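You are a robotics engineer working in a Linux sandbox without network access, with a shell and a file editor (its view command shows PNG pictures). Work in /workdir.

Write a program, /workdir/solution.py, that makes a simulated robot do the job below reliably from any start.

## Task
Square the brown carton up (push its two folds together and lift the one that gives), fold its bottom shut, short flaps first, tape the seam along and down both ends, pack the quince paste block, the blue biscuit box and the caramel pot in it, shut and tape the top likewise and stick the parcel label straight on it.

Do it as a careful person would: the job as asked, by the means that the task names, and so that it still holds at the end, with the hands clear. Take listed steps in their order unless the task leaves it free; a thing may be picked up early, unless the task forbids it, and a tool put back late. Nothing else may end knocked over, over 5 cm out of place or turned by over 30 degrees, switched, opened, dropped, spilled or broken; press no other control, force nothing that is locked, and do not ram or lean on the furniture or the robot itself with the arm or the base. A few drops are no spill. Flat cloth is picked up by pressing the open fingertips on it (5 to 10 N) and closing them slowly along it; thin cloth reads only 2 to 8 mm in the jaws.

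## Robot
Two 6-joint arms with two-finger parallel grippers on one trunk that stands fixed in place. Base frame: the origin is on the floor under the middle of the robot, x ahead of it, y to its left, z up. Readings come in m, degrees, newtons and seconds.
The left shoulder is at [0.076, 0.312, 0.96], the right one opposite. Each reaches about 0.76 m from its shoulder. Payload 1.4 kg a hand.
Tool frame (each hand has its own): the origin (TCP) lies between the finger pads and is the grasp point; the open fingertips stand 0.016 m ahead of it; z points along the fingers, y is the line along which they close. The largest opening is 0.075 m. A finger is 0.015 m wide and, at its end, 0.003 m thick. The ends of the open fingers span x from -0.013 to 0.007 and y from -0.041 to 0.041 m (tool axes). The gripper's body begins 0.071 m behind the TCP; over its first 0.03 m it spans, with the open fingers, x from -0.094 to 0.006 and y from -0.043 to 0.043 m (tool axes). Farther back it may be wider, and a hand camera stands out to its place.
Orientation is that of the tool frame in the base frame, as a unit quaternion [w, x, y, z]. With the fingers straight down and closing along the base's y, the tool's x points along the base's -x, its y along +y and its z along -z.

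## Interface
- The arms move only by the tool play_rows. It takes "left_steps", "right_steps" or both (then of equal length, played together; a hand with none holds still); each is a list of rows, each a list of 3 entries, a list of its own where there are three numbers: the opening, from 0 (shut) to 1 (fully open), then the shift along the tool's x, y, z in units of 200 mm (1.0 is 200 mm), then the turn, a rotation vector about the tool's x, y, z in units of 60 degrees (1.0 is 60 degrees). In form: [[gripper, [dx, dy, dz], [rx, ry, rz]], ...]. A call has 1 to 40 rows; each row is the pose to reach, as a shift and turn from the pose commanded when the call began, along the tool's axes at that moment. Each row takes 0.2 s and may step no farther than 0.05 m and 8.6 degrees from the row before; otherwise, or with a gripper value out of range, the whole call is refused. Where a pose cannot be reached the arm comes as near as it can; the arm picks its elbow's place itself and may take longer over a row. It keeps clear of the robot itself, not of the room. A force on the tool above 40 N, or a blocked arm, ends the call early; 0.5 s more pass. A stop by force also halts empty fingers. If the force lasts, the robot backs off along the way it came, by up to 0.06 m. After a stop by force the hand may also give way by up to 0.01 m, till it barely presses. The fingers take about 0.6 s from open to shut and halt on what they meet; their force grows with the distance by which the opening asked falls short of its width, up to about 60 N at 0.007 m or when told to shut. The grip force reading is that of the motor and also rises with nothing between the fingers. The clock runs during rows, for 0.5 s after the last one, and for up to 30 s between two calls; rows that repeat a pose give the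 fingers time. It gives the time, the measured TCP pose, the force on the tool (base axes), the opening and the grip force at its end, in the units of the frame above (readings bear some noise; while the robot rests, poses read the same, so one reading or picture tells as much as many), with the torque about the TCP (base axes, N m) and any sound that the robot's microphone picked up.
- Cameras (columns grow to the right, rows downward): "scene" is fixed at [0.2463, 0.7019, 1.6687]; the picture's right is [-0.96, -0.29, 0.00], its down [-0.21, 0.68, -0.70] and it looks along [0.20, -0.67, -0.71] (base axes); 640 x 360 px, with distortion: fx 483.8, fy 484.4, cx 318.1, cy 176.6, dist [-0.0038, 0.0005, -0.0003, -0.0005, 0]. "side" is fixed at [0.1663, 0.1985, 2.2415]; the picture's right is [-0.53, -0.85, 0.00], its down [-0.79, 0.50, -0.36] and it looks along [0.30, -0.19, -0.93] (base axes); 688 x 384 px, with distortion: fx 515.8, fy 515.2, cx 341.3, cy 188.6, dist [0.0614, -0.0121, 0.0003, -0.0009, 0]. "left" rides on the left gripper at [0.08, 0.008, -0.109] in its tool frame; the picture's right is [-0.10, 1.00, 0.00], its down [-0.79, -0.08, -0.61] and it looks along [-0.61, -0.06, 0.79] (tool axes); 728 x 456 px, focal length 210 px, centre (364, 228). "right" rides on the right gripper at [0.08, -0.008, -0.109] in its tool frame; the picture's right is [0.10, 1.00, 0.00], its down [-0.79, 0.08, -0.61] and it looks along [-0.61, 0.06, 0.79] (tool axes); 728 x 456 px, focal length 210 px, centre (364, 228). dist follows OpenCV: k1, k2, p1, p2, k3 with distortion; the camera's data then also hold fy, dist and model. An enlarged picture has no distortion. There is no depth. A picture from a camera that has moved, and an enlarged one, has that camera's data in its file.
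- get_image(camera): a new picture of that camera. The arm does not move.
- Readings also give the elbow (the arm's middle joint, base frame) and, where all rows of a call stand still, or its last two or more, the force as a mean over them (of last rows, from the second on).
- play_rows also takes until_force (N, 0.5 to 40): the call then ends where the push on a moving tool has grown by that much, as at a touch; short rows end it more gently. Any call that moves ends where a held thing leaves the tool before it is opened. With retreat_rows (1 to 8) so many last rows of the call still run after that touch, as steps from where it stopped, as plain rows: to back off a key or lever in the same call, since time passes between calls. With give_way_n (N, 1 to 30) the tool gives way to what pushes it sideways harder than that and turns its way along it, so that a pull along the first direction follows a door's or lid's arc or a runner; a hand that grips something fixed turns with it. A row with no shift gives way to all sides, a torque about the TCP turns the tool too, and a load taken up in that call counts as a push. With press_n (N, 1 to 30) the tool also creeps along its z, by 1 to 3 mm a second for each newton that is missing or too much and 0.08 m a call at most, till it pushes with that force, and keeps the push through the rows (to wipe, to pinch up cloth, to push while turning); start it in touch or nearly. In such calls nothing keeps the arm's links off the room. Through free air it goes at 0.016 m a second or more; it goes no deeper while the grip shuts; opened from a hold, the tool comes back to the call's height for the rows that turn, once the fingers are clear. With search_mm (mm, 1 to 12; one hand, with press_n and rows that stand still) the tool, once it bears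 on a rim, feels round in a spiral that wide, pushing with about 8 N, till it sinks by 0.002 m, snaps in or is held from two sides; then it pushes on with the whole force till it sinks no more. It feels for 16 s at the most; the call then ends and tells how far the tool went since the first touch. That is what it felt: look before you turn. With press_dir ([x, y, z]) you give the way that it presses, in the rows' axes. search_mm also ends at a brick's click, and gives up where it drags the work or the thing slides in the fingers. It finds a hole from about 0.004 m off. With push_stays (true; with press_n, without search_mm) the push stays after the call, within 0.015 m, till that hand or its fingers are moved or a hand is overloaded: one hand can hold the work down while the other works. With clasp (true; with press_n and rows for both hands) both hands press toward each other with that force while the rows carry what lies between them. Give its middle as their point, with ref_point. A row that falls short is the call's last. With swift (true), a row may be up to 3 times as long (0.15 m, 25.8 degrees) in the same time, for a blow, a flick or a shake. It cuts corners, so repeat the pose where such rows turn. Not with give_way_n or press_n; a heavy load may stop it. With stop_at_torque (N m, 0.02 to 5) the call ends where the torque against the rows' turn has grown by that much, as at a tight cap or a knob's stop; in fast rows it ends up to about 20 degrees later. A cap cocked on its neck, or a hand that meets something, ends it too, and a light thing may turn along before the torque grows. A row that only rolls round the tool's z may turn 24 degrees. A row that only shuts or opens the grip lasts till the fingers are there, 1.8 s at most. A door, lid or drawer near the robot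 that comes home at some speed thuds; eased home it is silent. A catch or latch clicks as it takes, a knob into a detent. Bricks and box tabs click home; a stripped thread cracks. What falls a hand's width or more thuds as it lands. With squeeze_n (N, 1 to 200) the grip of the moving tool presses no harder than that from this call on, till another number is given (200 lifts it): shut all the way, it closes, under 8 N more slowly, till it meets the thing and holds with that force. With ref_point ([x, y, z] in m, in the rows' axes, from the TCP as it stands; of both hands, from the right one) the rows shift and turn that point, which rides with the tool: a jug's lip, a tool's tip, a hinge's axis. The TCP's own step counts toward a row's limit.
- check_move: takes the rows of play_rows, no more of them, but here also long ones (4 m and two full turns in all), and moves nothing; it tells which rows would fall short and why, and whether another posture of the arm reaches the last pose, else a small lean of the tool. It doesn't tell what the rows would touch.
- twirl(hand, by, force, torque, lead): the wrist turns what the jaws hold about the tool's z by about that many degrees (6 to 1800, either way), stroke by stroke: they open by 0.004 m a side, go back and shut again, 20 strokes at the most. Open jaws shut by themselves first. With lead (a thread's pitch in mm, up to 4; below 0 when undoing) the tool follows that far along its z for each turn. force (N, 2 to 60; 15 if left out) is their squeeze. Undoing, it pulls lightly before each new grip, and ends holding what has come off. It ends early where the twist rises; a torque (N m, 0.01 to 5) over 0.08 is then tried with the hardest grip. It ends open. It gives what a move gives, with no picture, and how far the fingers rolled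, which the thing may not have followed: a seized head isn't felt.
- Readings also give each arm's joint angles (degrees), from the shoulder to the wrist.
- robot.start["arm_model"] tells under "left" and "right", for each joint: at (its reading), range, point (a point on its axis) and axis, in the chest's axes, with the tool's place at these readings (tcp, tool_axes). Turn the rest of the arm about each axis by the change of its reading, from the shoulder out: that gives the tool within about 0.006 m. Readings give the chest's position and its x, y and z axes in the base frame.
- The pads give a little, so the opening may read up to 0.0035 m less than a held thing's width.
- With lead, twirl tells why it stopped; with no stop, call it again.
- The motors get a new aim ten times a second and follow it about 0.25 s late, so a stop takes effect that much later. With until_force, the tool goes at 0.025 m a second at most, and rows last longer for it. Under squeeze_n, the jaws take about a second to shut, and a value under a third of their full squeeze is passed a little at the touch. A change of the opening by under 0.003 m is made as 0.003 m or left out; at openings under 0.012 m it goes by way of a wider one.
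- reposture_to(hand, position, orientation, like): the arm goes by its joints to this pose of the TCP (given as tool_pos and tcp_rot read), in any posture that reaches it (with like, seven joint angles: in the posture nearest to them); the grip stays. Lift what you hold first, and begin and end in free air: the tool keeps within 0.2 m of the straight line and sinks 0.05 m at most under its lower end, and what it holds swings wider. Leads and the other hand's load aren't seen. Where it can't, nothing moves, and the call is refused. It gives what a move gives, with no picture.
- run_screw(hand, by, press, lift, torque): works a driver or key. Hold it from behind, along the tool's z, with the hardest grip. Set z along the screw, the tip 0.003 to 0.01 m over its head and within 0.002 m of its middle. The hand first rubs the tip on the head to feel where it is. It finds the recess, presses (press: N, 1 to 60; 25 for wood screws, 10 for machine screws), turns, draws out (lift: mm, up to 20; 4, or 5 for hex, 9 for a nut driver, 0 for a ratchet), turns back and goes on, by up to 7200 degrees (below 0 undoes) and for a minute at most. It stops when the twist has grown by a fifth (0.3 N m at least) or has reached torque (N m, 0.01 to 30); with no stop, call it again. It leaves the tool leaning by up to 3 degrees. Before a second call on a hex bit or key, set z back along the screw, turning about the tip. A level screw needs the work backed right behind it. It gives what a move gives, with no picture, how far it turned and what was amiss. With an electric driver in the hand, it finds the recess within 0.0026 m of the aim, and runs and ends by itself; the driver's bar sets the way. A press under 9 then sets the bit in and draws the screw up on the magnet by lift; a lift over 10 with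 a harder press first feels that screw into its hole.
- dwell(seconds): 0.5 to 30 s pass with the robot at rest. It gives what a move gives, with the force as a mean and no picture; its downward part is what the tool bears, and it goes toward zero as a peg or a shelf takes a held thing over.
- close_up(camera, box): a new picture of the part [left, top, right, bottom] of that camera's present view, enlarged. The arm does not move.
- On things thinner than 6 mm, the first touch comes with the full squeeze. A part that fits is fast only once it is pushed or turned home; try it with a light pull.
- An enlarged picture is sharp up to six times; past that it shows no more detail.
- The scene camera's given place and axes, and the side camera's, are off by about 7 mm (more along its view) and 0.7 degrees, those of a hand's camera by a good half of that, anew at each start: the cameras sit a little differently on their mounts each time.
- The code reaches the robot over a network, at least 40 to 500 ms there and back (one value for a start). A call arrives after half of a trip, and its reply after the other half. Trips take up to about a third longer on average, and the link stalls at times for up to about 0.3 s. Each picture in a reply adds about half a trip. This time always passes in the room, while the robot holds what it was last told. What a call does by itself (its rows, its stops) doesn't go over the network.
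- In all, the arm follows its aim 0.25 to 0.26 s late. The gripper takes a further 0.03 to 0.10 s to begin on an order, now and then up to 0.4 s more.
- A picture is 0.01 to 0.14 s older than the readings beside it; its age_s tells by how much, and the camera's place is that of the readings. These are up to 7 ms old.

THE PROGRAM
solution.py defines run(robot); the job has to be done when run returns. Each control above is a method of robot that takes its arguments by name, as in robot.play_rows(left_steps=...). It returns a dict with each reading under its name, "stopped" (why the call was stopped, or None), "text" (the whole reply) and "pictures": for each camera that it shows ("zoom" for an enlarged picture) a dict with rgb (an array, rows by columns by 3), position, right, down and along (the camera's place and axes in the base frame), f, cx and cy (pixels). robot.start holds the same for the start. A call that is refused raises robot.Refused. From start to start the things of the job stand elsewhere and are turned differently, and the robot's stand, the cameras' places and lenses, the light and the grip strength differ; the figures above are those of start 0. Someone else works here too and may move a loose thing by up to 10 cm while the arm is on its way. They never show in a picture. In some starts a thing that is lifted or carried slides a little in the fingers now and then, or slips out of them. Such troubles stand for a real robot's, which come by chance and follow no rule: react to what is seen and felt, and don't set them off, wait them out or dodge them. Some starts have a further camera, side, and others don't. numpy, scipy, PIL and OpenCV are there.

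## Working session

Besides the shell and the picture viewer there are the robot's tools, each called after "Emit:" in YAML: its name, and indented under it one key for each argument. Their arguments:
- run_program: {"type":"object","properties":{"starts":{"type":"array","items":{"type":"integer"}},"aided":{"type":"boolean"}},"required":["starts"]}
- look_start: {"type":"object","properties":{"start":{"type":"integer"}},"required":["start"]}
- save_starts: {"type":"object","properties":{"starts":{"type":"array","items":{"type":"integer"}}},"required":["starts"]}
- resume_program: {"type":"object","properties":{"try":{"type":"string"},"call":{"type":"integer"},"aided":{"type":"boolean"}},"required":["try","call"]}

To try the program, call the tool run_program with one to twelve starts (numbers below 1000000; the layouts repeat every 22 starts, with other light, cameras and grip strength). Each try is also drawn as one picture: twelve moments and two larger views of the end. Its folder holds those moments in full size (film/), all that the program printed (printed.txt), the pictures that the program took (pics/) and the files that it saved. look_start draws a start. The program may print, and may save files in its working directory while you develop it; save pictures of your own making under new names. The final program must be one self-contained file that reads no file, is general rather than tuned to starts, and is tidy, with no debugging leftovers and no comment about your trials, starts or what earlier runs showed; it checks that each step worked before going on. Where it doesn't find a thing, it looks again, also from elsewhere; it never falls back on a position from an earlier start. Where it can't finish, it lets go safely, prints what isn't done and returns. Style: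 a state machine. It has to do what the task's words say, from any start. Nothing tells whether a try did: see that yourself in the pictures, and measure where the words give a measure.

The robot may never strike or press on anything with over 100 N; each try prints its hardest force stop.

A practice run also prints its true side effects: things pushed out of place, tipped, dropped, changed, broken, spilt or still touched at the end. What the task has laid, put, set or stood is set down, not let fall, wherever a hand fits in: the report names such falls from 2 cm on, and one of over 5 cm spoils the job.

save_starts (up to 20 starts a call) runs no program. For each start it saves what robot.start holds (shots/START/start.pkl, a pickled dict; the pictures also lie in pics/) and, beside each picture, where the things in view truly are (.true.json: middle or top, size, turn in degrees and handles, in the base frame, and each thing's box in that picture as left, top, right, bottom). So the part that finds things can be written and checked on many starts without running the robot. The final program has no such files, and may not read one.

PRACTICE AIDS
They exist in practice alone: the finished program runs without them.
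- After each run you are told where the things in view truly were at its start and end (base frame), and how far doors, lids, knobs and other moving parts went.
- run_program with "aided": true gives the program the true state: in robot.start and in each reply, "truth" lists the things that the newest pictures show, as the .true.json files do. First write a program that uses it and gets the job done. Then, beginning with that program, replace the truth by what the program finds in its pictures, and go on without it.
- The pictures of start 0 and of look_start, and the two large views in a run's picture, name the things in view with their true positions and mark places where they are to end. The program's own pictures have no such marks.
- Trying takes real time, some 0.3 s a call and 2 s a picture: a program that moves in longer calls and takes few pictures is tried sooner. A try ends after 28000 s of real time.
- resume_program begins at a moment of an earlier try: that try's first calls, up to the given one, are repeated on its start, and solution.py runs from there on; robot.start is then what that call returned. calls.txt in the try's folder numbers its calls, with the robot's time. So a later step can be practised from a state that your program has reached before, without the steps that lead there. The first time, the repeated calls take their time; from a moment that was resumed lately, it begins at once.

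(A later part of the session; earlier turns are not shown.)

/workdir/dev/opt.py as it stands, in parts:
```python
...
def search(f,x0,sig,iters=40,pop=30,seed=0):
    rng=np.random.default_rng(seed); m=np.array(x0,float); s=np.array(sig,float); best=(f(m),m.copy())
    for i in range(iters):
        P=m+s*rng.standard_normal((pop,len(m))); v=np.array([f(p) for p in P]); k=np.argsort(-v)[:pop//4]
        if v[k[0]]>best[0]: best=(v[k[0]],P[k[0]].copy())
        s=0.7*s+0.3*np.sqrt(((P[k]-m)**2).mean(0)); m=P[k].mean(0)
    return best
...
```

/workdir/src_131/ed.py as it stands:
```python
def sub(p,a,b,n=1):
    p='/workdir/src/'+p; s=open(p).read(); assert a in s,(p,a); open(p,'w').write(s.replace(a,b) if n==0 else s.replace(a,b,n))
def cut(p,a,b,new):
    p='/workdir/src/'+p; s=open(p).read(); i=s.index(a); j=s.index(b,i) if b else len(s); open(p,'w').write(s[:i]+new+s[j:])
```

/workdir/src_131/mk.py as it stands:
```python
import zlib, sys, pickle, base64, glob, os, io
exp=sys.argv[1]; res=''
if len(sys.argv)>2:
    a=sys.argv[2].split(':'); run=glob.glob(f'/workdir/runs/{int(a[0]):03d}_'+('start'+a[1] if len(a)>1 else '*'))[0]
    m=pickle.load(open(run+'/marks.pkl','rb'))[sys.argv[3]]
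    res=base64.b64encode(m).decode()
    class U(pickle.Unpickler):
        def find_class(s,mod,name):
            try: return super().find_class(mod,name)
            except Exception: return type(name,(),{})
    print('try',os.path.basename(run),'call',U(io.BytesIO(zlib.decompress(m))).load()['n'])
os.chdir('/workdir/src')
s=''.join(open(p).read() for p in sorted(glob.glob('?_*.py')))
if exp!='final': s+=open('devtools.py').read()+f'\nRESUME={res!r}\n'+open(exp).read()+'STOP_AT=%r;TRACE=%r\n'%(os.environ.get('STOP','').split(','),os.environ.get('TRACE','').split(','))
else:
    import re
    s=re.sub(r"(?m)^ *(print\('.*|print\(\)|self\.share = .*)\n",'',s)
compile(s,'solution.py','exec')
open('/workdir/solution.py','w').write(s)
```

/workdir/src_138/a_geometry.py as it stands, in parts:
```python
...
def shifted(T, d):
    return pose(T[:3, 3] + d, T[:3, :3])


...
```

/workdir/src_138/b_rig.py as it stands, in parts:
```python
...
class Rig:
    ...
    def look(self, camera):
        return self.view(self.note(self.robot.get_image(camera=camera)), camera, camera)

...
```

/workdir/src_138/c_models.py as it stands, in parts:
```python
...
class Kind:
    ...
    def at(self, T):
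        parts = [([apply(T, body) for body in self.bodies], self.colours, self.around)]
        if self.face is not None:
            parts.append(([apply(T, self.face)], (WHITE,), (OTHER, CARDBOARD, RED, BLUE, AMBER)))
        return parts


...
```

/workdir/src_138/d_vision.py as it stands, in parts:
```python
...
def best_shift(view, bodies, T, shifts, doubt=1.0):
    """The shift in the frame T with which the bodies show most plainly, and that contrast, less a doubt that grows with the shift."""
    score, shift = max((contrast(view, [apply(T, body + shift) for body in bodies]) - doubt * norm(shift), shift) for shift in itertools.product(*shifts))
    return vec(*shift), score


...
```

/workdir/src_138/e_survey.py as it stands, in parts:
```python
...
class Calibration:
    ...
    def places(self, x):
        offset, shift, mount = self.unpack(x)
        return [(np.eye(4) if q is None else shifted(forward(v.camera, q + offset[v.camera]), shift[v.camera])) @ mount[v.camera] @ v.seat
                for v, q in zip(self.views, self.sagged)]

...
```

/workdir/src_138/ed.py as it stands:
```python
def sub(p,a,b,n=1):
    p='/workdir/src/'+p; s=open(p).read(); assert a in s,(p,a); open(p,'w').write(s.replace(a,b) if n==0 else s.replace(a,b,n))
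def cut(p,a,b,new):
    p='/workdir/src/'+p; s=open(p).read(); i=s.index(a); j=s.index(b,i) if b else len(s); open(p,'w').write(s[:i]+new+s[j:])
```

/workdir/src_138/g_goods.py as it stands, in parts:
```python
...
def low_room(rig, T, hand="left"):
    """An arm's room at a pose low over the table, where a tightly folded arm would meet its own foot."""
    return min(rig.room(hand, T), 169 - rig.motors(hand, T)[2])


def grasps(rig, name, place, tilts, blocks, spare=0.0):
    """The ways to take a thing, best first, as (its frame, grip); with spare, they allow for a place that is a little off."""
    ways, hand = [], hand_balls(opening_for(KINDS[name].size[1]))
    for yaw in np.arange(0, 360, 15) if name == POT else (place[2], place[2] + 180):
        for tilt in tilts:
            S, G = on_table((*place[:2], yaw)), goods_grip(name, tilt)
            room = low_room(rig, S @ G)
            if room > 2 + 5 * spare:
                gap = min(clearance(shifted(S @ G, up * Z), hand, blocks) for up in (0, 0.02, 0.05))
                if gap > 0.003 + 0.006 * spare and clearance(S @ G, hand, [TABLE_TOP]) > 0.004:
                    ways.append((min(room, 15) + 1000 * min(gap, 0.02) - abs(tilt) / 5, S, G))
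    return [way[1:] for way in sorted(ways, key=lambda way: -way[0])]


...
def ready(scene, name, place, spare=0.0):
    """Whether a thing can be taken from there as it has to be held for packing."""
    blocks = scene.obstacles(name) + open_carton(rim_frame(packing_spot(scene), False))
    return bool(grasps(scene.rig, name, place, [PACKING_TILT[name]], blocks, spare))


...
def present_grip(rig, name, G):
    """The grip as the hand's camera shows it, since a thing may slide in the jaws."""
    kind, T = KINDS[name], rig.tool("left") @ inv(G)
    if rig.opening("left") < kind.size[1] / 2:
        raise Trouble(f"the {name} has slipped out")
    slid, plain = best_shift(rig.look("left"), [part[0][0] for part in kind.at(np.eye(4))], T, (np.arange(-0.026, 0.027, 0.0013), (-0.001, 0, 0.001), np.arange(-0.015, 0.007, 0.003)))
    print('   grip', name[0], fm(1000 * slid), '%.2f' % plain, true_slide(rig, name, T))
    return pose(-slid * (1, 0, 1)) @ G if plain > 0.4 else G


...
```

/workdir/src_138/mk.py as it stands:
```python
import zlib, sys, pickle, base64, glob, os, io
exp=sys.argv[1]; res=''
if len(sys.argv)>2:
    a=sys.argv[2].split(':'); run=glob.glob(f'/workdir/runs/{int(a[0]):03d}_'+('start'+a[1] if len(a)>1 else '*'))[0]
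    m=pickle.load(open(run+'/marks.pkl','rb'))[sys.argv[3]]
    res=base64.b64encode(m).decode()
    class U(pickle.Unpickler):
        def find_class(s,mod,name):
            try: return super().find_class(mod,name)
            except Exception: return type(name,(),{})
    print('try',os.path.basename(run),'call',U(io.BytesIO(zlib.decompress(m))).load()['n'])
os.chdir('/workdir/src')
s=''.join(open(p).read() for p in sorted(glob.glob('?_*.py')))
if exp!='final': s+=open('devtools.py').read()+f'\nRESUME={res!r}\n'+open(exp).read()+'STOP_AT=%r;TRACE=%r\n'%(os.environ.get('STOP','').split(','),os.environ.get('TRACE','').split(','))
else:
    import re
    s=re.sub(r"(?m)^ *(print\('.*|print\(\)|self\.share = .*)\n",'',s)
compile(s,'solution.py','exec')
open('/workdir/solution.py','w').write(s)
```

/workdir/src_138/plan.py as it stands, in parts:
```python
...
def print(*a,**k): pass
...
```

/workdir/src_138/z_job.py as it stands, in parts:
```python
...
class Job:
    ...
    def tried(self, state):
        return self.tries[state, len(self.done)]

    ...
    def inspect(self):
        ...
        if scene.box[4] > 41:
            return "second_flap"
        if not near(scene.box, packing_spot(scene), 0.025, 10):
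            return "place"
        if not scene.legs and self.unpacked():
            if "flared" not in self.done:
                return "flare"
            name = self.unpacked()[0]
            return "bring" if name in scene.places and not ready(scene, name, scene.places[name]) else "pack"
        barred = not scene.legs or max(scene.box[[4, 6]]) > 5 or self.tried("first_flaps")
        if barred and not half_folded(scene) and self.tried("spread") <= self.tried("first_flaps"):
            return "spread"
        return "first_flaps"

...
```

Emit:
run_program:
  starts: [159]
  aided: true

```text
start 159: the program ran to its end; ended at 741 s after 464 calls; force stops 0; side effects: none; picture: runs/139_start159/film.png
truly, at the start (base frame, m): brown carton middle [0.452, -0.273, 0.742], turned -72.0 degrees; quince paste block middle [0.382, -0.014, 0.758], turned -116.0 degrees; brown carton inside top [0.409, -0.287, 0.813], turned -72.0 degrees; blue biscuit box middle [0.452, 0.155, 0.761], turned -137.0 degrees; caramel pot middle [0.536, 0.048, 0.764], turned -176.0 degrees; parcel label middle [0.684, -0.047, 0.815], turned -108.0 degrees; brown carton left bottom flap middle [0.362, -0.266, 0.748], turned to 0.0 degrees (shut 90.0, open 0.0); brown carton front bottom flap middle [0.37, -0.3, 0.742], turned to 0.0 degrees (shut 90.0, open 0.0); brown carton left wall middle [0.441, -0.24, 0.748], turned to 2.0 degrees (shut 90.0, open 0.0); brown carton back bottom flap middle [0.413, -0.433, 0.751], turned to 0.0 degrees (shut 90.0, open 0.0); brown carton left top flap middle [0.519, -0.214, 0.748], turned to 0.0 degrees (shut 90.0, open 0.0); brown carton front top flap middle [0.534, -0.246, 0.742], turned to 0.0 degrees (shut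 90.0, open 0.0); brown carton back wall middle [0.495, -0.406, 0.751], turned to 178.0 degrees (shut 90.0, open 0.0); brown carton back top flap middle [0.577, -0.379, 0.751], turned to 0.0 degrees (shut 90.0, open 0.0)
truly, at the end (base frame, m): brown carton middle [0.345, 0.0, 0.792], turned 90.0 degrees; quince paste block middle [0.418, 0.026, 0.807], turned -90.0 degrees; brown carton inside top [0.417, 0.0, 0.748], turned 90.0 degrees; blue biscuit box middle [0.42, 0.029, 0.768], turned 90.0 degrees; caramel pot middle [0.423, -0.061, 0.771], turned -161.0 degrees; parcel label middle [0.684, -0.047, 0.815], turned -108.0 degrees; brown carton right top flap middle [0.417, 0.13, 0.867], turned to -39.9 degrees (shut 90.0, open 0.0); brown carton left top flap middle [0.416, -0.126, 0.869], turned to -32.7 degrees (shut 90.0, open 0.0); brown carton front top flap middle [0.344, 0.0, 0.879], turned to -0.9 degrees (shut 90.0, open 0.0); brown carton right wall middle [0.417, 0.107, 0.792], turned to 89.4 degrees (shut 90.0, open 0.0); brown carton back top flap middle [0.488, 0.0, 0.879], turned to 0.5 degrees (shut 90.0, open 0.0); brown carton left wall middle [0.416, -0.107, 0.792], turned to 89.4 degrees (shut 90.0, open 0.0); brown carton right bottom flap middle [0.417, 0.071, 0.746], turned to 89.9 degrees (shut 90.0, open 0.0); brown carton back wall middle [0.489, 0.0, 0.792], turned to 90.6 degrees (shut 90.0, open 0.0); brown carton front bottom flap middle [0.381, 0.0, 0.742], turned to 90.2 degrees (shut 90.0, open 0.0); brown carton back bottom flap middle [0.453, 0.001, 0.742], turned to 90.2 degrees (shut 90.0, open 0.0)
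truly, parts that move: brown carton left bottom flap turns from 90 (shut) to 0 (open) degrees: 0 at the start, 0 to 117.5 on the way, 89.9 at the end; brown carton front bottom flap turns from 90 (shut) to 0 (open) degrees: 0 at the start, -0.7 to 90.4 on the way, 90.2 at the end; brown carton left wall turns from 90 (shut) to 0 (open) degrees: 2 at the start, 2 to 135 on the way, 89.4 at the end; brown carton back bottom flap turns from 90 (shut) to 0 (open) degrees: 0 at the start, -12.2 to 90.4 on the way, 90.2 at the end; brown carton left top flap turns from 90 (shut) to 0 (open) degrees: 0 at the start, -67.5 to 3.4 on the way, -32.7 at the end; brown carton front top flap turns from 90 (shut) to 0 (open) degrees: 0 at the start, -0.9 to 4.4 on the way, -0.9 at the end; brown carton back wall turns from 90 (shut) to 0 (open) degrees: 178 at the start, 45 to 178 on the way, 90.6 at the end; brown carton back top flap turns from 90 (shut) to 0 (open) degrees: 0 at the start, -1.5 to 4.7 on the way, 0.5 at the end
smooth run 15 6
```

```bash
cd /workdir/runs/139_start159; cat log.txt | cut -c1-420 | grep -v "confirm\|^ slid\|^ -1\|^ 20,"
```

```text
   B(457,155,43)e(5,0,0) Q(387,-14,64)e(5,-0,0) C(541,47,-0)e(5,-1,-0)
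MARK clear37 t44
   carry b (530,305,180) 0.02
   grip b (-0,1,-3) 0.86 T(3,3,-3)tilt1
   carry c (670,305,180) 0.02
   grip c (1,0,6) 0.68 T(6,4,1)tilt1
   carry q (400,305,180) 0.02
   grip q (-0,0,6) 0.88 T(2,1,5)tilt1
   carry c (670,305,150) 0.02
   grip c (-18,1,-3) 0.68 T(2,3,5)tilt2
   B(530,304,-180)e(1,1,-0) Q(402,305,180)e(3,0,-0) C(648,313,150)e(3,0,-0)
   tube (477,-340,18,2) e (4,-1,-0,0) tilt0 a0.98
MARK drag123 t160
   tube (481,-142,7,2) e (5,-1,-0,0) tilt0 a0.97
MARK drag133 t181
   tube (477,-126,3,2) e (6,-1,-0,-0) tilt0 a0.97
MARK square142 t196
   flat 357.2
   gave 4.8
   lifted 46
   85: 87
   101: 104
   tube (466,-73,3,93) e (6,-3,0,1) tilt0 a0.91
MARK stand162 t255
   box (419,13,90,90,0,-0,0,-0) e (7,-1,0,-1,3,3,-3,-4)  a0.94
MARK first_flaps175 t280
   shorts (-5,-12)
   box (421,12,89,92,50,85,0,88) e (5,-2,0,-0,-0,1,-0,-2)  a0.94
MARK second_flap202 t333
slid (-0,3,0)
   box (441,-185,-11,91,51,88,52,88) e (6,-1,-1,0,2,-1,2,-2)  a0.93
MARK tape227 t385
   hold (-56,1,6)
 130,-44(130,-2,-48)0 130,-44(130,0,-45)0 120,-44(122,3,-41)1 120,-44(122,3,-42)1 120,-30(122,0,-26)1 120,-14(123,0,-13)2 120,-44(122,0,-47)3 120,-30(122,0,-30)4 120,-14(122,-1,-13)5 L (-56,-2,8) 120,-12(120,-1,-11)5 124,22(123,1,18)5 97,22(97,-1,21)5 95,14(94,-10,9)6 80,14(92,-7,9)6 60,14(74,-2,9)7 45,14(52,-1,9)8 L (-55,-1,6) slid (-0.2,0.2,0.1) 9 -2.2 a0 [[80. 10.]] box (-0,1,1) [[55.  0.]] R(51,2,9)T(51,2,14,77,-
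   taped (1.0,1.0,1.0,1.0,1.0,1.0,1.0,1.0,1.0,1.0,1.0,1.0)
   box (441,-184,-11,91,90,90,90,90) e (5,-1,-0,0,-4,-7,-4,0)  a0.94
MARK turn331 t549
   box (430,-67,-4,89,0,-0,1,1) e (6,-2,0,0,2,2,1,1)  a0.93
MARK place347 t584
   box (417,10,90,89,0,0,-1,1) e (5,-4,-0,-1,1,-1,2,5)  a0.92
MARK flare360 t604
   box (417,0,90,89,0,-40,-1,-33) e (6,-1,-0,-1,2,1,-1,-0)  a0.92
MARK pack372 t622
   grip c (1,1,-3) 0.74 T(7,7,-3)tilt1
   down (-2,-2,-1)
   box (417,0,90,89,0,-40,-1,-33) e (6,-1,0,-1,2,2,-1,-0)  a0.93
   goods c(-61,-7,-72)y-71 t0
MARK pack406 t665
   grip b (-0,1,3) 0.91 T(2,6,5)tilt9
   down (-1,-1,0)
   box (417,0,90,89,0,-40,-1,-33) e (6,-1,-0,-0,2,1,-1,-0)  a0.93
   goods c(-61,-7,-72)y-71 t0 b(29,-3,-75)y0 t3
MARK pack441 t708
   grip q (-3,1,-0) 0.83 T(1,6,1)tilt8
   down (-7,-1,-0)
   box (417,0,90,89,0,-40,-1,-33) e (6,-1,-0,-1,2,1,-1,-0)  a0.94
   goods c(-61,-7,-72)y-71 t0 b(29,-3,-75)y0 t3 q(26,-1,-36)y0 t3
MARK spread464 t740
```

```bash
cd /workdir/runs; grep -h "grip c" 1[123]?_*/log.txt | python3 -c "
import sys,re,numpy as np
D=[]
for l in sys.stdin:
    m=re.search(r'grip c \((.*?)\) ([\d.]+) T\((.*?)\)tilt(\d+)',l)
    if m: D.append([*map(float,m[1].split(',')),float(m[2]),*map(float,m[3].split(',')),float(m[4])])
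D=np.array(D); e=D[:,0]-D[:,4]; print(len(D),np.percentile(abs(e),[50,90,97,100])); print(D[abs(e)>9])"; grep -l "grip c (-1[0-9]\|grip c (-2[0-9]\|grip c (1[0-9]\|grip c (2[0-9]" 1[123]?_*/log.txt; cat /workdir/src/fake.py | head -40; ls /workdir/src/*.py /tmp/*.py | tr '\n' ' '
```

```text
94 [ 3.    9.   11.21 20.  ]
[[ -8.     1.     6.     0.61   4.     3.     9.     1.  ]
 [-22.     0.     6.     0.69  -7.    -2.    -1.     2.  ]
 [ -1.     1.     3.     0.79   9.    -1.     3.     1.  ]
 [ -3.     1.    -0.     0.81   7.     7.     0.     2.  ]
 [ -0.     1.     3.     0.73  10.    -6.     4.     1.  ]
 [ -4.     1.    -0.     0.73   6.    -4.     0.     1.  ]
 [ -3.     1.     3.     0.66   8.     0.     4.     2.  ]
 [-18.     1.    -3.     0.68   2.     3.     5.     2.  ]]
130_start136/log.txt
139_start159/log.txt
"""Runs the final program without physics or checks, to catch Python errors and unreachable poses."""
import ast,glob,sys,pickle,zlib,time
src=''.join(open(p).read() for p in sorted(glob.glob('/workdir/src/?_*.py')))
class NoRaise(ast.NodeTransformer):
    def visit_Raise(s,n): return ast.copy_location(ast.Pass(),n)
exec(compile(ast.fix_missing_locations(NoRaise().visit(ast.parse(src))),'final','exec'))
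exec(open('/workdir/src/devtools.py').read().split('_views = Scene.views')[0])
box_err=tube_err=true_slide=lambda *a:None
import json
N=int(sys.argv[1]) if len(sys.argv)>1 else 13
S0=pickle.load(open(f'/workdir/shots/{N}/start.pkl','rb'))
th={}
for f in glob.glob(f'/workdir/shots/{N%22}/pics/*.true.json')+glob.glob(f'/workdir/shots/{N%22+22}/pics/*.true.json'):
    for t in json.load(open(f))['things']: th.setdefault(t['name'],t)
class Fake:
    class Refused(Exception): pass
    def __init__(s):
        s.start=dict(S0,text=''); s.T={h:forward(h,np.delete(S0[h+'_joint angles'],2)) for h in HANDS}; s.w={h:.075 for h in HANDS}; s.n=0; s.t=0
    def reply(s,**k):
        s.n+=1; r=dict(text='heard: rip',stopped=None,t=s.t,**k)
        for h in HANDS: r.update({h+'_joint angles':np.insert(inverse(h,s.T[h]),2,0),h+'_tool_pos':s.T[h][:3,3],h+'_opening':s.w[h],h+'_wrist_force':np.zeros(3)})
        return r
    def play_rows(s,**k):
        for h in HANDS:
            if h+'_steps' in k:
                w,d,r=k[h+'_steps'][-1]; s.T[h]=s.T[h]@pose(vec(*d)*.2,spin(vec(*r)*60)); s.w[h]=w*.075; n=len(k[h+'_steps'])
        s.t+=.2*n+.5; return s.reply()
    def reposture_to(s,hand,like,**k): s.T[hand]=forward(hand,np.delete(like,2)); return s.reply()
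    def dwell(s,seconds): s.t+=seconds; return s.reply()
    def get_image(s,camera): return s.reply(pictures={camera:S0['pictures'][camera]})
    def close_up(s,camera,box): return s.reply(pictures={'zoom':S0['pictures'][camera]})
_fit=fit
def fit(views,model,start,*a,**k):
    _fit(views,model,start,a[0],(4,)); return np.array(start,float),np.array([[100.,0]])
def survey(s,postures):
    s.overview=s.rig.look('scene'); s.places={n:true_place(th,n) for n in GOODS+(LABEL,)}; s.places[GUN]=vec(.52,-.5,0)
    f=true_place(th,FLAT); s.tube=vec(f[0],f[1],wrap(f[2],180),2); s.edges=np.float32([[[.3,-.8]],[[.9,-.8]],[[.9,.45]],[[.3,.45]]])
Scene.survey=survey
_t=taped; taped=lambda *a:_t(*a) or True
_l=label_on_top; label_on_top=lambda *a:(_l(*a) or True if 'labelled' in J.done or J.tries['label',len(J.done)] else None)
/tmp/a.py /tmp/a2.py /tmp/a3.py /tmp/b.py /tmp/c.py /tmp/d.py /tmp/e.py /tmp/e1.py /tmp/e2.py /tmp/e3.py /tmp/e4.py /tmp/e5.py /tmp/e6.py /tmp/e7.py /tmp/e8.py /tmp/f2.py /tmp/g.py /tmp/g2.py /tmp/g_goods_push.py /tmp/h.py /tmp/h1.py /tmp/h2.py /tmp/h3.py /tmp/h4.py /tmp/k2.py /tmp/km.py /tmp/l.py /tmp/o1.py /tmp/o2.py /tmp/o3.py /tmp/o4.py /tmp/o5.py /tmp/p1.py /tmp/p2.py /tmp/p3.py /tmp/p4.py /tmp/p5.py /tmp/poses.py /tmp/t.py /tmp/t1.py /tmp/t2.py /tmp/t3.py /tmp/t4.py /tmp/t5.py /tmp/t6.py /tmp/v.py /workdir/src/a_geometry.py /workdir/src/b_rig.py /workdir/src/c_models.py /workdir/src/d_vision.py /workdir/src/devtools.py /workdir/src/e_survey.py /workdir/src/ed.py /workdir/src/ends.py /workdir/src/f_scene.py /workdir/src/fake.py /workdir/src/g_goods.py /workdir/src/h_square.py /workdir/src/i_flaps.py /workdir/src/j_tape.py /workdir/src/j_z_gun.py /workdir/src/k_pack.py /workdir/src/l_label.py /workdir/src/lint.py /workdir/src/mk.py /workdir/src/off.py /workdir/src/plan.py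 /workdir/src/v.py /workdir/src/x1.py /workdir/src/x10.py /workdir/src/x2.py /workdir/src/x3.py /workdir/src/x4.py /workdir/src/x5.py /workdir/src/x6.py /workdir/src/x7.py /workdir/src/x8.py /workdir/src/x9.py /workdir/src/z_job.py 
```

```bash
cd /workdir/src; cat plan.py | head -40; grep -h "grip [qb]" ../runs/1[123]?_*/log.txt | grep -o "grip . (-\?[0-9]*" | sort | uniq -c | awk '{split($4,a,"("); if (a[2]>15||a[2]<-15) print}'; grep -h "grip c" ../runs/1[123]?_*/log.txt | grep -o "T(-\?[0-9]*" | sort | uniq -c | tr '\n' ' '
```

```text
exec(open('/workdir/src/off.py').read())
from multiprocessing import Pool
import builtins
log=[]
def print(*a,**k): pass
def take_goods(scene,name,choose): return choose(scene.places[name])
def set_down(scene,name,E,G,lift):
    scene.places[name]=vec(*E[:2,3],heading(E[:3,0])); log.append('%s%s%s e%.0f'%(name[0],fm(scene.places[name]*(1000,1000,1)),'^'*(lift>.03),scene.rig.motors('left',E@G)[2]))
def one(a):
    log.clear(); scene,rig=state(*a); rig.move=lambda *a,**k:None; scene.seek=lambda *a:None; scene.approach=lambda n,*a:log.append('draw '+n[0])
    try:
        clear_table(scene); scene.box=vec(*packing_spot(scene),90,0,0,0,0); scene.legs=False
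        for n in PACKING:
            for _ in range(5):
                if ready(scene,n,scene.places[n]): break
                log.append('|'); make_ready(scene,n)
            else: log.append('NOT READY '+n)
            scene.places.pop(n)
    except Trouble as e: log.append('TROUBLE '+str(e))
    return a[0]+' '+' '.join(log)
with Pool(8) as p:
    for r in p.map(one,[('114:101','clear37')]+list(layouts().values())): builtins.print(r)
      1 grip b (-17
      1 grip b (-18
      1 grip b (-21
      2 grip q (-18
      1 grip q (-22
      5 T(-0      13 T(-1       1 T(-11       7 T(-2       5 T(-3       2 T(-4       7 T(-5       1 T(-6       4 T(-7       3 T(-8       8 T(0       8 T(1       1 T(10       6 T(2       4 T(3       3 T(4       3 T(5       6 T(6       5 T(7       1 T(8       1 T(9 
```

```bash
cd /workdir/src; export OMP_NUM_THREADS=1; python3 plan.py > /tmp/plan_a.txt; PYTHONPATH=. python3 - <<'E'
from ed import *
sub('g_goods.py','''            room = low_room(rig, S @ G)
''','''            room = min(low_room(rig, shifted(S @ G, farther * X)) for farther in {0, 0.012 * spare})
''')
sub('g_goods.py','''    slid, plain = best_shift(rig.look("left"), [part[0][0] for part in kind.at(np.eye(4))], T, (np.arange(-0.026, 0.027, 0.0013), (-0.001, 0, 0.001), np.arange(-0.015, 0.007, 0.003)))
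''','''    shifts = (np.linspace(-1, 1, 41) * kind.size[0] / 4, (-0.001, 0, 0.001), np.arange(-0.015, 0.007, 0.003))
    slid, plain = best_shift(rig.look("left"), [part[0][0] for part in kind.at(np.eye(4))], T, shifts)
''')
sub('z_job.py','''            return "bring" if name in scene.places and not ready(scene, name, scene.places[name]) else "pack"
''','''            spare = self.tried("pack") > self.tried("bring") + 1
            return "bring" if name in scene.places and not ready(scene, name, scene.places[name], spare) else "pack"
''')
E
python3 plan.py > /tmp/plan_b.txt; diff /tmp/plan_a.txt /tmp/plan_b.txt | cut -c1-220; grep -c "TROUBLE\|NOT" /tmp/plan_b.txt
```

```text
2c2
< 132:154 b(520,335,180)^ e75 q(380,335,180)^ e139
---
> 132:154 b(510,335,180)^ e79 q(380,335,-90)^ e115
4,9c4,9
< 132:156 c(540,260,180) e41 b(430,260,180) e116 q(680,260,180) e35 | q(540,260,180) e118
< 132:157 q(540,305,-180) e34 c(620,245,60)^ e33 b(410,305,-180) e75
< 130:136 c(380,335,180) e163 q(540,335,180) e36 b(540,245,-180) e76
< 139:159 b(530,305,180) e38 c(670,305,180) e33 q(400,305,180) e99
< 130:138 q(600,350,-60) e33 c(330,335,-180) e155
< 130:139 b(540,335,-180) e78 c(340,335,180) e121 q(540,245,-180) e78
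---
> 132:156 c(540,260,180) e41 b(430,260,180) e116 q(680,260,180) e35 | q(530,260,180) e121
> 132:157 q(520,305,180) e51 c(630,275,60)^ e30 b(390,305,-180) e83
> 130:136 c(380,335,180) e163 q(530,335,180) e46 b(520,245,180) e84
> 139:159 b(520,305,180) e45 c(650,305,180) e47 q(390,305,180) e102
> 130:138 q(580,350,-60)^ e50 c(330,335,-180) e155
> 130:139 b(530,335,180) e82 c(340,335,180) e121 q(530,245,180) e82
11,13c11,13
< 130:141 c(430,260,180)^ e94 q(720,260,180)^ e43 b(540,260,-180)^ e37 | q(540,260,180) e117
< 130:142 b(540,335,-180) e38 c(290,335,180) e134 q(400,335,180) e104
< 130:143 b(540,335,180) e44 c(340,335,180) e123 q(540,245,180) e42
---
> 130:141 c(430,260,180)^ e94 q(720,260,180)^ e43 b(570,260,-90) e51 | q(530,260,180) e120
> 130:142 b(530,335,-180) e48 c(290,335,180) e134 q(530,245,180) e47
> 130:143 b(530,335,180) e52 c(340,335,180) e123 q(530,245,180) e51
15,23c15,23
< 130:145 q(480,275,180) e65 b(590,335,120) e59
< 132:146 b(550,320,180) e32 q(410,335,-180) e123 draw c c(330,260,180) e158
< 132:147 b(540,335,180)^ e38 draw q q(400,335,180) e140
< 132:148 c(380,335,180) e111 b(540,335,180) e104 q(540,245,-180) e42
< 132:149 q(540,350,180)^ e35 c(330,335,180) e123 draw b b(540,260,180) e35
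< 132:150 c(670,305,180) e39 q(540,305,-180) e35 b(410,305,180) e137
< 132:151 b(600,365,-60)^ e48
< 132:152 b(540,335,-180) e75 q(400,335,-180)^ e102
< 132:153 b(550,320,180) e102 q(410,335,180)^ e104 c(340,245,180) e122
---
> 130:145 q(480,275,180) e65 b(580,335,120) e65
> 132:146 b(530,335,180) e54 q(390,335,-180) e128 draw c c(330,245,180) e157
> 132:147 b(530,335,180)^ e48 draw q q(390,335,-180) e143
> 132:148 c(380,335,180) e111 b(530,335,-180) e107 q(530,245,-180) e51
> 132:149 q(530,350,-180)^ e46 c(330,335,180) e123 draw b b(530,260,-180) e45
> 132:150 c(660,305,180) e47 q(530,305,-180) e44 b(400,305,180) e139
> 132:151 b(590,380,-60)^ e53
> 132:152 b(520,335,-180) e83 q(380,335,180)^ e108
> 132:153 b(530,335,180) e108 q(390,335,180)^ e110 c(340,245,180) e122
0
```

```bash
cd /workdir/src; python3 mk.py final; python3 lint.py; cp ../solution.py ../solution_140.py; rm -rf ../src_138; cp -r /workdir/src /workdir/src_140; python3 mk.py x8.py
```

```text
unused globals []
attrs only stored []
lines 2649 longest 178 over140 24 triple 0
never loaded []
```

Emit:
run_program:
  starts: [184,185,176,179,181,182,170,171,172,173,174,175]
  aided: true

```text
start 184: the program ran to its end; ended at 1021 s after 627 calls; force stops 0; side effects: none; picture: runs/140_start184/film.png
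truly, at the start (base frame, m): brown carton middle [0.541, -0.153, 0.742], turned -90.0 degrees; quince paste block middle [0.768, 0.151, 0.758], turned 88.0 degrees; brown carton inside top [0.496, -0.153, 0.813], turned -90.0 degrees; blue biscuit box middle [0.496, 0.056, 0.761], turned -56.0 degrees; caramel pot middle [0.485, 0.167, 0.764], turned -101.0 degrees; parcel label middle [0.756, -0.034, 0.815], turned -100.0 degrees; brown carton left bottom flap middle [0.458, -0.118, 0.748], turned to 0.0 degrees (shut 90.0, open 0.0); brown carton front bottom flap middle [0.454, -0.153, 0.742], turned to 0.0 degrees (shut 90.0, open 0.0); brown carton back bottom flap middle [0.455, -0.293, 0.751], turned to 0.0 degrees (shut 90.0, open 0.0); brown carton left wall middle [0.541, -0.118, 0.748], turned to 2.0 degrees (shut 90.0, open 0.0); brown carton right bottom flap middle [0.459, -0.328, 0.744], turned to -0.0 degrees (shut 90.0, open 0.0); brown carton back wall middle [0.541, -0.293, 0.751], turned to 178.0 degrees (shut 90.0, open 0.0); brown carton right wall middle [0.542, -0.328, 0.744], turned to 2.0 degrees (shut 90.0, open 0.0); brown carton left top flap middle [0.623, -0.117, 0.748], turned to 0.0 degrees (shut 90.0, open 0.0); brown carton front top flap middle [0.627, -0.152, 0.742], turned to 0.0 degrees (shut 90.0, open 0.0); brown carton back top flap middle [0.628, -0.292, 0.751], turned to 0.0 degrees (shut 90.0, open 0.0)
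truly, at the end (base frame, m): brown carton middle [0.512, -0.153, 0.792], turned -15.0 degrees; quince paste block middle [0.518, -0.227, 0.806], turned -14.0 degrees; parcel label middle [0.504, -0.199, 0.845], turned -105.0 degrees; brown carton left top flap middle [0.425, -0.204, 0.839], turned to 89.9 degrees (shut 90.0, open 0.0); brown carton back top flap middle [0.484, -0.257, 0.843], turned to 90.2 degrees (shut 90.0, open 0.0); brown carton left wall middle [0.39, -0.195, 0.792], turned to 89.8 degrees (shut 90.0, open 0.0); brown carton back wall middle [0.475, -0.292, 0.792], turned to 90.2 degrees (shut 90.0, open 0.0); brown carton front top flap middle [0.503, -0.187, 0.843], turned to 90.2 degrees (shut 90.0, open 0.0); brown carton right top flap middle [0.562, -0.241, 0.839], turned to 89.9 degrees (shut 90.0, open 0.0); brown carton back bottom flap middle [0.484, -0.257, 0.742], turned to 90.0 degrees (shut 90.0, open 0.0); brown carton right wall middle [0.597, -0.25, 0.792], turned to 89.8 degrees (shut 90.0, open 0.0); brown carton right bottom flap middle [0.562, -0.241, 0.745], turned to 89.7 degrees (shut 90.0, open 0.0)
truly, parts that move: brown carton left bottom flap turns from 90 (shut) to 0 (open) degrees: 0 at the start, 0 to 118 on the way, 89.7 at the end; brown carton front bottom flap turns from 90 (shut) to 0 (open) degrees: 0 at the start, -1.2 to 90.4 on the way, 90 at the end; brown carton back bottom flap turns from 90 (shut) to 0 (open) degrees: 0 at the start, -11.5 to 90.3 on the way, 90 at the end; brown carton left wall turns from 90 (shut) to 0 (open) degrees: 2 at the start, 2 to 135 on the way, 89.8 at the end; brown carton right bottom flap turns from 90 (shut) to 0 (open) degrees: -0 at the start, -0 to 117.4 on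 the way, 89.7 at the end; brown carton back wall turns from 90 (shut) to 0 (open) degrees: 178 at the start, 45 to 178 on the way, 90.2 at the end; brown carton right wall turns from 90 (shut) to 0 (open) degrees: 2 at the start, 2 to 135 on the way, 89.8 at the end; brown carton left top flap turns from 90 (shut) to 0 (open) degrees: 0 at the start, -76.4 to 117.8 on the way, 89.9 at the end
smooth run 20 8

start 185: the program ran to its end; ended at 1245 s after 661 calls; force stops 0; side effects: none; picture: runs/140_start185/film.png
truly, at the start (base frame, m): brown carton middle [0.526, -0.291, 0.742], turned -65.0 degrees; quince paste block middle [0.567, -0.072, 0.758], turned 159.0 degrees; brown carton inside top [0.485, -0.31, 0.813], turned -65.0 degrees; blue biscuit box middle [0.532, 0.201, 0.761], turned -177.0 degrees; caramel pot middle [0.506, 0.053, 0.764], turned 170.0 degrees; parcel label middle [0.722, 0.013, 0.815], turned -65.0 degrees; brown carton left bottom flap middle [0.436, -0.294, 0.748], turned to 0.0 degrees (shut 90.0, open 0.0); brown carton front bottom flap middle [0.448, -0.328, 0.742], turned to 0.0 degrees (shut 90.0, open 0.0); brown carton left wall middle [0.511, -0.259, 0.748], turned to 2.0 degrees (shut 90.0, open 0.0); brown carton back bottom flap middle [0.507, -0.454, 0.751], turned to 0.0 degrees (shut 90.0, open 0.0); brown carton left top flap middle [0.585, -0.224, 0.748], turned to 0.0 degrees (shut 90.0, open 0.0); brown carton front top flap middle [0.604, -0.254, 0.742], turned to 0.0 degrees (shut 90.0, open 0.0); brown carton back wall middle [0.585, -0.418, 0.751], turned to 178.0 degrees (shut 90.0, open 0.0); brown carton right wall middle [0.6, -0.45, 0.744], turned to 2.0 degrees (shut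 90.0, open 0.0); brown carton back top flap middle [0.663, -0.381, 0.751], turned to 0.0 degrees (shut 90.0, open 0.0)
truly, at the end (base frame, m): brown carton middle [0.522, -0.148, 0.792], turned -15.0 degrees; quince paste block middle [0.52, -0.223, 0.806], turned -14.0 degrees; brown carton inside top [0.503, -0.217, 0.748], turned -15.0 degrees; blue biscuit box middle [0.53, -0.226, 0.768], turned -15.0 degrees; caramel pot middle [0.443, -0.204, 0.771], turned -161.0 degrees; parcel label middle [0.514, -0.189, 0.845], turned -105.0 degrees; brown carton left top flap middle [0.435, -0.198, 0.839], turned to 89.9 degrees (shut 90.0, open 0.0); brown carton back top flap middle [0.494, -0.252, 0.843], turned to 90.2 degrees (shut 90.0, open 0.0); brown carton left wall middle [0.4, -0.189, 0.792], turned to 89.9 degrees (shut 90.0, open 0.0); brown carton back wall middle [0.484, -0.286, 0.792], turned to 90.1 degrees (shut 90.0, open 0.0); brown carton front top flap middle [0.513, -0.182, 0.843], turned to 90.3 degrees (shut 90.0, open 0.0); brown carton right top flap middle [0.572, -0.236, 0.839], turned to 89.9 degrees (shut 90.0, open 0.0); brown carton left bottom flap middle [0.435, -0.198, 0.745], turned to 89.7 degrees (shut 90.0, open 0.0); brown carton back bottom flap middle [0.494, -0.252, 0.742], turned to 90.0 degrees (shut 90.0, open 0.0); brown carton right wall middle [0.606, -0.245, 0.792], turned to 89.9 degrees (shut 90.0, open 0.0); brown carton front bottom flap middle [0.513, -0.182, 0.742], turned to 90.0 degrees (shut 90.0, open 0.0)
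truly, parts that move: brown carton left bottom flap turns from 90 (shut) to 0 (open) degrees: 0 at the start, -0.1 to 117.8 on the way, 89.7 at the end; brown carton front bottom flap turns from 90 (shut) to 0 (open) degrees: 0 at the start, 0 to 90.4 on the way, 90 at the end; brown carton left wall turns from 90 (shut) to 0 (open) degrees: 2 at the start, 2 to 135 on the way, 89.9 at the end; brown carton back bottom flap turns from 90 (shut) to 0 (open) degrees: 0 at the start, -11.8 to 90.4 on the way, 90 at the end; brown carton left top flap turns from 90 (shut) to 0 (open) degrees: 0 at the start, -74.9 to 117.2 on the way, 89.9 at the end; brown carton front top flap turns from 90 (shut) to 0 (open) degrees: 0 at the start, -22.2 to 90.4 on the way, 90.3 at the end; brown carton back wall turns from 90 (shut) to 0 (open) degrees: 178 at the start, 45 to 178 on the way, 90.1 at the end; brown carton right wall turns from 90 (shut) to 0 (open) degrees: 2 at the start, 2 to 135 on the way, 89.9 at the end
smooth run 23 8

start 176: the program ran to its end; ended at 1020 s after 591 calls; force stops 1, the hardest at 40 N; side effects: none; picture: runs/140_start176/film.png
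truly, at the start (base frame, m): brown carton middle [0.511, -0.118, 0.742], turned -80.0 degrees; quince paste block middle [0.629, 0.25, 0.758], turned 25.0 degrees; brown carton inside top [0.467, -0.125, 0.813], turned -80.0 degrees; blue biscuit box middle [0.497, 0.12, 0.761], turned -5.0 degrees; caramel pot middle [0.458, 0.241, 0.764], turned 73.0 degrees; parcel label middle [0.722, 0.029, 0.815], turned -103.0 degrees; brown carton front bottom flap middle [0.426, -0.132, 0.742], turned to 0.0 degrees (shut 90.0, open 0.0); brown carton left bottom flap middle [0.424, -0.097, 0.748], turned to 0.0 degrees (shut 90.0, open 0.0); brown carton back bottom flap middle [0.449, -0.27, 0.751], turned to 0.0 degrees (shut 90.0, open 0.0); brown carton left wall middle [0.505, -0.083, 0.748], turned to 2.0 degrees (shut 90.0, open 0.0); brown carton back wall middle [0.534, -0.256, 0.751], turned to 178.0 degrees (shut 90.0, open 0.0); brown carton left top flap middle [0.586, -0.069, 0.748], turned to 0.0 degrees (shut 90.0, open 0.0); brown carton front top flap middle [0.596, -0.103, 0.742], turned to 0.0 degrees (shut 90.0, open 0.0); brown carton back top flap middle [0.62, -0.241, 0.751], turned to 0.0 degrees (shut 90.0, open 0.0)
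truly, at the end (base frame, m): brown carton middle [0.501, -0.101, 0.792], turned -9.0 degrees; quince paste block middle [0.512, -0.178, 0.806], turned 171.0 degrees; brown carton inside top [0.49, -0.172, 0.748], turned -9.0 degrees; blue biscuit box middle [0.521, -0.178, 0.768], turned 171.0 degrees; caramel pot middle [0.431, -0.167, 0.771], turned -25.0 degrees; parcel label middle [0.494, -0.142, 0.845], turned -98.0 degrees; brown carton left top flap middle [0.419, -0.161, 0.839], turned to 89.9 degrees (shut 90.0, open 0.0); brown carton back top flap middle [0.484, -0.207, 0.843], turned to 90.2 degrees (shut 90.0, open 0.0); brown carton back wall middle [0.479, -0.243, 0.792], turned to 90.1 degrees (shut 90.0, open 0.0); brown carton left wall middle [0.384, -0.155, 0.792], turned to 89.9 degrees (shut 90.0, open 0.0); brown carton front top flap middle [0.495, -0.136, 0.843], turned to 90.3 degrees (shut 90.0, open 0.0); brown carton right top flap middle [0.56, -0.182, 0.839], turned to 89.9 degrees (shut 90.0, open 0.0); brown carton left bottom flap middle [0.419, -0.161, 0.745], turned to 89.7 degrees (shut 90.0, open 0.0); brown carton back bottom flap middle [0.484, -0.207, 0.742], turned to 90.0 degrees (shut 90.0, open 0.0); brown carton right wall middle [0.595, -0.188, 0.792], turned to 89.9 degrees (shut 90.0, open 0.0); brown carton front bottom flap middle [0.495, -0.136, 0.742], turned to 90.0 degrees (shut 90.0, open 0.0)
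truly, parts that move: brown carton front bottom flap turns from 90 (shut) to 0 (open) degrees: 0 at the start, -3.4 to 90.4 on the way, 90 at the end; brown carton left bottom flap turns from 90 (shut) to 0 (open) degrees: 0 at the start, 0 to 117.7 on the way, 89.7 at the end; brown carton back bottom flap turns from 90 (shut) to 0 (open) degrees: 0 at the start, -11.9 to 90.4 on the way, 90 at the end; brown carton left wall turns from 90 (shut) to 0 (open) degrees: 2 at the start, 2 to 135 on the way, 89.9 at the end; brown carton back wall turns from 90 (shut) to 0 (open) degrees: 178 at the start, 45 to 178 on the way, 90.1 at the end; brown carton left top flap turns from 90 (shut) to 0 (open) degrees: 0 at the start, -75.8 to 117.8 on the way, 89.9 at the end; brown carton front top flap turns from 90 (shut) to 0 (open) degrees: 0 at the start, -20.7 to 90.3 on the way, 90.3 at the end; brown carton back top flap turns from 90 (shut) to 0 (open) degrees: 0 at the start, -17.2 to 90.4 on the way, 90.2 at the end
!98[stopped in row 8 (left hand): the force on the tool passed i] 24 8

start 179: the program ran to its end; ended at 1073 s after 548 calls; force stops 0; side effects: none; picture: runs/140_start179/film.png
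truly, at the start (base frame, m): brown carton middle [0.483, -0.252, 0.742], turned -97.0 degrees; quince paste block middle [0.457, 0.197, 0.758], turned 27.0 degrees; brown carton inside top [0.439, -0.246, 0.813], turned -97.0 degrees; blue biscuit box middle [0.495, -0.01, 0.761], turned 64.0 degrees; caramel pot middle [0.577, 0.13, 0.764], turned 35.0 degrees; parcel label middle [0.755, 0.008, 0.815], turned -111.0 degrees; brown carton left bottom flap middle [0.406, -0.207, 0.748], turned to 0.0 degrees (shut 90.0, open 0.0); brown carton front bottom flap middle [0.397, -0.241, 0.742], turned to 0.0 degrees (shut 90.0, open 0.0); brown carton back bottom flap middle [0.38, -0.38, 0.751], turned to 0.0 degrees (shut 90.0, open 0.0); brown carton left wall middle [0.487, -0.217, 0.748], turned to 2.0 degrees (shut 90.0, open 0.0); brown carton back wall middle [0.466, -0.391, 0.751], turned to 178.0 degrees (shut 90.0, open 0.0); brown carton left top flap middle [0.569, -0.227, 0.748], turned to 0.0 degrees (shut 90.0, open 0.0); brown carton front top flap middle [0.569, -0.262, 0.742], turned to 0.0 degrees (shut 90.0, open 0.0); brown carton back top flap middle [0.552, -0.401, 0.751], turned to 0.0 degrees (shut 90.0, open 0.0)
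truly, at the end (base frame, m): brown carton middle [0.496, -0.102, 0.792], turned -9.0 degrees; quince paste block middle [0.505, -0.176, 0.806], turned 171.0 degrees; brown carton inside top [0.485, -0.173, 0.748], turned -9.0 degrees; blue biscuit box middle [0.513, -0.178, 0.768], turned 171.0 degrees; caramel pot middle [0.422, -0.166, 0.771], turned -65.0 degrees; parcel label middle [0.489, -0.144, 0.845], turned -98.0 degrees; brown carton left top flap middle [0.415, -0.162, 0.839], turned to 89.9 degrees (shut 90.0, open 0.0); brown carton back top flap middle [0.479, -0.209, 0.843], turned to 90.2 degrees (shut 90.0, open 0.0); brown carton back wall middle [0.474, -0.244, 0.792], turned to 90.0 degrees (shut 90.0, open 0.0); brown carton left wall middle [0.379, -0.157, 0.792], turned to 90.0 degrees (shut 90.0, open 0.0); brown carton front top flap middle [0.491, -0.137, 0.843], turned to 90.2 degrees (shut 90.0, open 0.0); brown carton right top flap middle [0.555, -0.184, 0.839], turned to 89.9 degrees (shut 90.0, open 0.0); brown carton left bottom flap middle [0.415, -0.162, 0.745], turned to 89.7 degrees (shut 90.0, open 0.0); brown carton back bottom flap middle [0.479, -0.209, 0.742], turned to 90.0 degrees (shut 90.0, open 0.0); brown carton right wall middle [0.591, -0.189, 0.792], turned to 90.0 degrees (shut 90.0, open 0.0); brown carton front bottom flap middle [0.491, -0.137, 0.742], turned to 90.0 degrees (shut 90.0, open 0.0)
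truly, parts that move: brown carton left bottom flap turns from 90 (shut) to 0 (open) degrees: 0 at the start, 0 to 117.4 on the way, 89.7 at the end; brown carton front bottom flap turns from 90 (shut) to 0 (open) degrees: 0 at the start, -1.5 to 90.4 on the way, 90 at the end; brown carton back bottom flap turns from 90 (shut) to 0 (open) degrees: 0 at the start, -12.4 to 90.3 on the way, 90 at the end; brown carton left wall turns from 90 (shut) to 0 (open) degrees: 2 at the start, 2 to 135 on the way, 90 at the end; brown carton back wall turns from 90 (shut) to 0 (open) degrees: 178 at the start, 45 to 178 on the way, 90 at the end; brown carton left top flap turns from 90 (shut) to 0 (open) degrees: 0 at the start, -75.2 to 117.7 on the way, 89.9 at the end; brown carton front top flap turns from 90 (shut) to 0 (open) degrees: 0 at the start, -19.4 to 90.4 on the way, 90.2 at the end; brown carton back top flap turns from 90 (shut) to 0 (open) degrees: 0 at the start, -15.9 to 90.4 on the way, 90.2 at the end
smooth run 20 8

start 181: the program ran to its end; ended at 1102 s after 632 calls; force stops 0; side effects: none; picture: runs/140_start181/film.png
truly, at the start (base frame, m): brown carton middle [0.452, -0.273, 0.742], turned -72.0 degrees; quince paste block middle [0.382, -0.014, 0.758], turned -116.0 degrees; brown carton inside top [0.409, -0.287, 0.813], turned -72.0 degrees; blue biscuit box middle [0.452, 0.155, 0.761], turned -137.0 degrees; caramel pot middle [0.536, 0.048, 0.764], turned -176.0 degrees; parcel label middle [0.684, -0.047, 0.815], turned -108.0 degrees; brown carton left bottom flap middle [0.362, -0.266, 0.748], turned to 0.0 degrees (shut 90.0, open 0.0); brown carton front bottom flap middle [0.37, -0.3, 0.742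], turned to 0.0 degrees (shut 90.0, open 0.0); brown carton left wall middle [0.441, -0.24, 0.748], turned to 2.0 degrees (shut 90.0, open 0.0); brown carton left top flap middle [0.519, -0.214, 0.748], turned to 0.0 degrees (shut 90.0, open 0.0); brown carton back bottom flap middle [0.413, -0.433, 0.751], turned to 0.0 degrees (shut 90.0, open 0.0); brown carton front top flap middle [0.534, -0.246, 0.742], turned to 0.0 degrees (shut 90.0, open 0.0); brown carton back wall middle [0.495, -0.406, 0.751], turned to 178.0 degrees (shut 90.0, open 0.0); brown carton right bottom flap middle [0.428, -0.465, 0.744], turned to -0.0 degrees (shut 90.0, open 0.0); brown carton back top flap middle [0.577, -0.379, 0.751], turned to 0.0 degrees (shut 90.0, open 0.0)
truly, at the end (base frame, m): brown carton middle [0.504, -0.107, 0.792], turned -9.0 degrees; quince paste block middle [0.511, -0.181, 0.806], turned 172.0 degrees; brown carton inside top [0.493, -0.178, 0.748], turned -9.0 degrees; blue biscuit box middle [0.517, -0.185, 0.767], turned -8.0 degrees; caramel pot middle [0.426, -0.173, 0.771], turned 100.0 degrees; parcel label middle [0.499, -0.151, 0.845], turned -98.0 degrees; brown carton left top flap middle [0.423, -0.168, 0.839], turned to 89.9 degrees (shut 90.0, open 0.0); brown carton back top flap middle [0.488, -0.214, 0.843], turned to 90.2 degrees (shut 90.0, open 0.0); brown carton left wall middle [0.387, -0.163, 0.792], turned to 89.8 degrees (shut 90.0, open 0.0); brown carton back wall middle [0.483, -0.25, 0.792], turned to 90.2 degrees (shut 90.0, open 0.0); brown carton front top flap middle [0.498, -0.143, 0.843], turned to 90.2 degrees (shut 90.0, open 0.0); brown carton right top flap middle [0.563, -0.189, 0.839], turned to 89.9 degrees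 (shut 90.0, open 0.0); brown carton left bottom flap middle [0.423, -0.168, 0.745], turned to 89.7 degrees (shut 90.0, open 0.0); brown carton back bottom flap middle [0.488, -0.214, 0.742], turned to 90.0 degrees (shut 90.0, open 0.0); brown carton right wall middle [0.599, -0.195, 0.792], turned to 89.8 degrees (shut 90.0, open 0.0); brown carton front bottom flap middle [0.498, -0.143, 0.742], turned to 90.0 degrees (shut 90.0, open 0.0)
truly, parts that move: brown carton left bottom flap turns from 90 (shut) to 0 (open) degrees: 0 at the start, -0.1 to 117.5 on the way, 89.7 at the end; brown carton front bottom flap turns from 90 (shut) to 0 (open) degrees: 0 at the start, 0 to 90.4 on the way, 90 at the end; brown carton left wall turns from 90 (shut) to 0 (open) degrees: 2 at the start, 2 to 135 on the way, 89.8 at the end; brown carton left top flap turns from 90 (shut) to 0 (open) degrees: 0 at the start, -70 to 117.6 on the way, 89.9 at the end; brown carton back bottom flap turns from 90 (shut) to 0 (open) degrees: 0 at the start, -11.8 to 90.4 on the way, 90 at the end; brown carton front top flap turns from 90 (shut) to 0 (open) degrees: 0 at the start, -22.4 to 90.4 on the way, 90.2 at the end; brown carton back wall turns from 90 (shut) to 0 (open) degrees: 178 at the start, 45 to 178 on the way, 90.2 at the end; brown carton right bottom flap turns from 90 (shut) to 0 (open) degrees: -0 at the start, -0 to 117.5 on the way, 89.7 at the end
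smooth run 21 8

start 182: the program ran to its end; ended at 1112 s after 720 calls; force stops 0; side effects: none; picture: runs/140_start182/film.png
truly, at the start (base frame, m): brown carton middle [0.489, -0.178, 0.742], turned -119.0 degrees; quince paste block middle [0.386, 0.178, 0.758], turned -8.0 degrees; brown carton inside top [0.45, -0.156, 0.813], turned -119.0 degrees; blue biscuit box middle [0.517, 0.248, 0.761], turned 111.0 degrees; caramel pot middle [0.55, 0.028, 0.764], turned -96.0 degrees; parcel label middle [0.678, 0.137, 0.815], turned -62.0 degrees; brown carton back bottom flap middle [0.345, -0.258, 0.751], turned to 0.0 degrees (shut 90.0, open 0.0); brown carton right bottom flap middle [0.331, -0.29, 0.744], turned to -0.0 degrees (shut 90.0, open 0.0); brown carton front bottom flap middle [0.413, -0.136, 0.742], turned to 0.0 degrees (shut 90.0, open 0.0); brown carton back wall middle [0.421, -0.3, 0.751], turned to 178.0 degrees (shut 90.0, open 0.0); brown carton left bottom flap middle [0.434, -0.107, 0.748], turned to 0.0 degrees (shut 90.0, open 0.0); brown carton right wall middle [0.403, -0.331, 0.744], turned to 2.0 degrees (shut 90.0, open 0.0); brown carton left wall middle [0.506, -0.147, 0.748], turned to 2.0 degrees (shut 90.0, open 0.0); brown carton back top flap middle [0.496, -0.342, 0.751], turned to 0.0 degrees (shut 90.0, open 0.0); brown carton right top flap middle [0.475, -0.371, 0.744], turned to -0.0 degrees (shut 90.0, open 0.0); brown carton front top flap middle [0.564, -0.22, 0.742], turned to 0.0 degrees (shut 90.0, open 0.0)
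truly, at the end (base frame, m): brown carton middle [0.504, -0.106, 0.792], turned -9.0 degrees; quince paste block middle [0.509, -0.181, 0.806], turned 172.0 degrees; blue biscuit box middle [0.525, -0.183, 0.768], turned 172.0 degrees; caramel pot middle [0.431, -0.172, 0.771], turned -134.0 degrees; parcel label middle [0.5, -0.152, 0.845], turned -99.0 degrees; brown carton left top flap middle [0.423, -0.166, 0.839], turned to 89.9 degrees (shut 90.0, open 0.0); brown carton back top flap middle [0.489, -0.213, 0.843], turned to 90.2 degrees (shut 90.0, open 0.0); brown carton back wall middle [0.483, -0.248, 0.792], turned to 90.8 degrees (shut 90.0, open 0.0); brown carton left wall middle [0.388, -0.161, 0.792], turned to 89.2 degrees (shut 90.0, open 0.0); brown carton front top flap middle [0.498, -0.141, 0.843], turned to 90.2 degrees (shut 90.0, open 0.0); brown carton right top flap middle [0.564, -0.188, 0.839], turned to 89.9 degrees (shut 90.0, open 0.0); brown carton left bottom flap middle [0.423, -0.166, 0.745], turned to 89.7 degrees (shut 90.0, open 0.0); brown carton back bottom flap middle [0.489, -0.213, 0.742], turned to 90.0 degrees (shut 90.0, open 0.0); brown carton right wall middle [0.599, -0.194, 0.792], turned to 89.2 degrees (shut 90.0, open 0.0); brown carton front bottom flap middle [0.498, -0.141, 0.742], turned to 90.0 degrees (shut 90.0, open 0.0)
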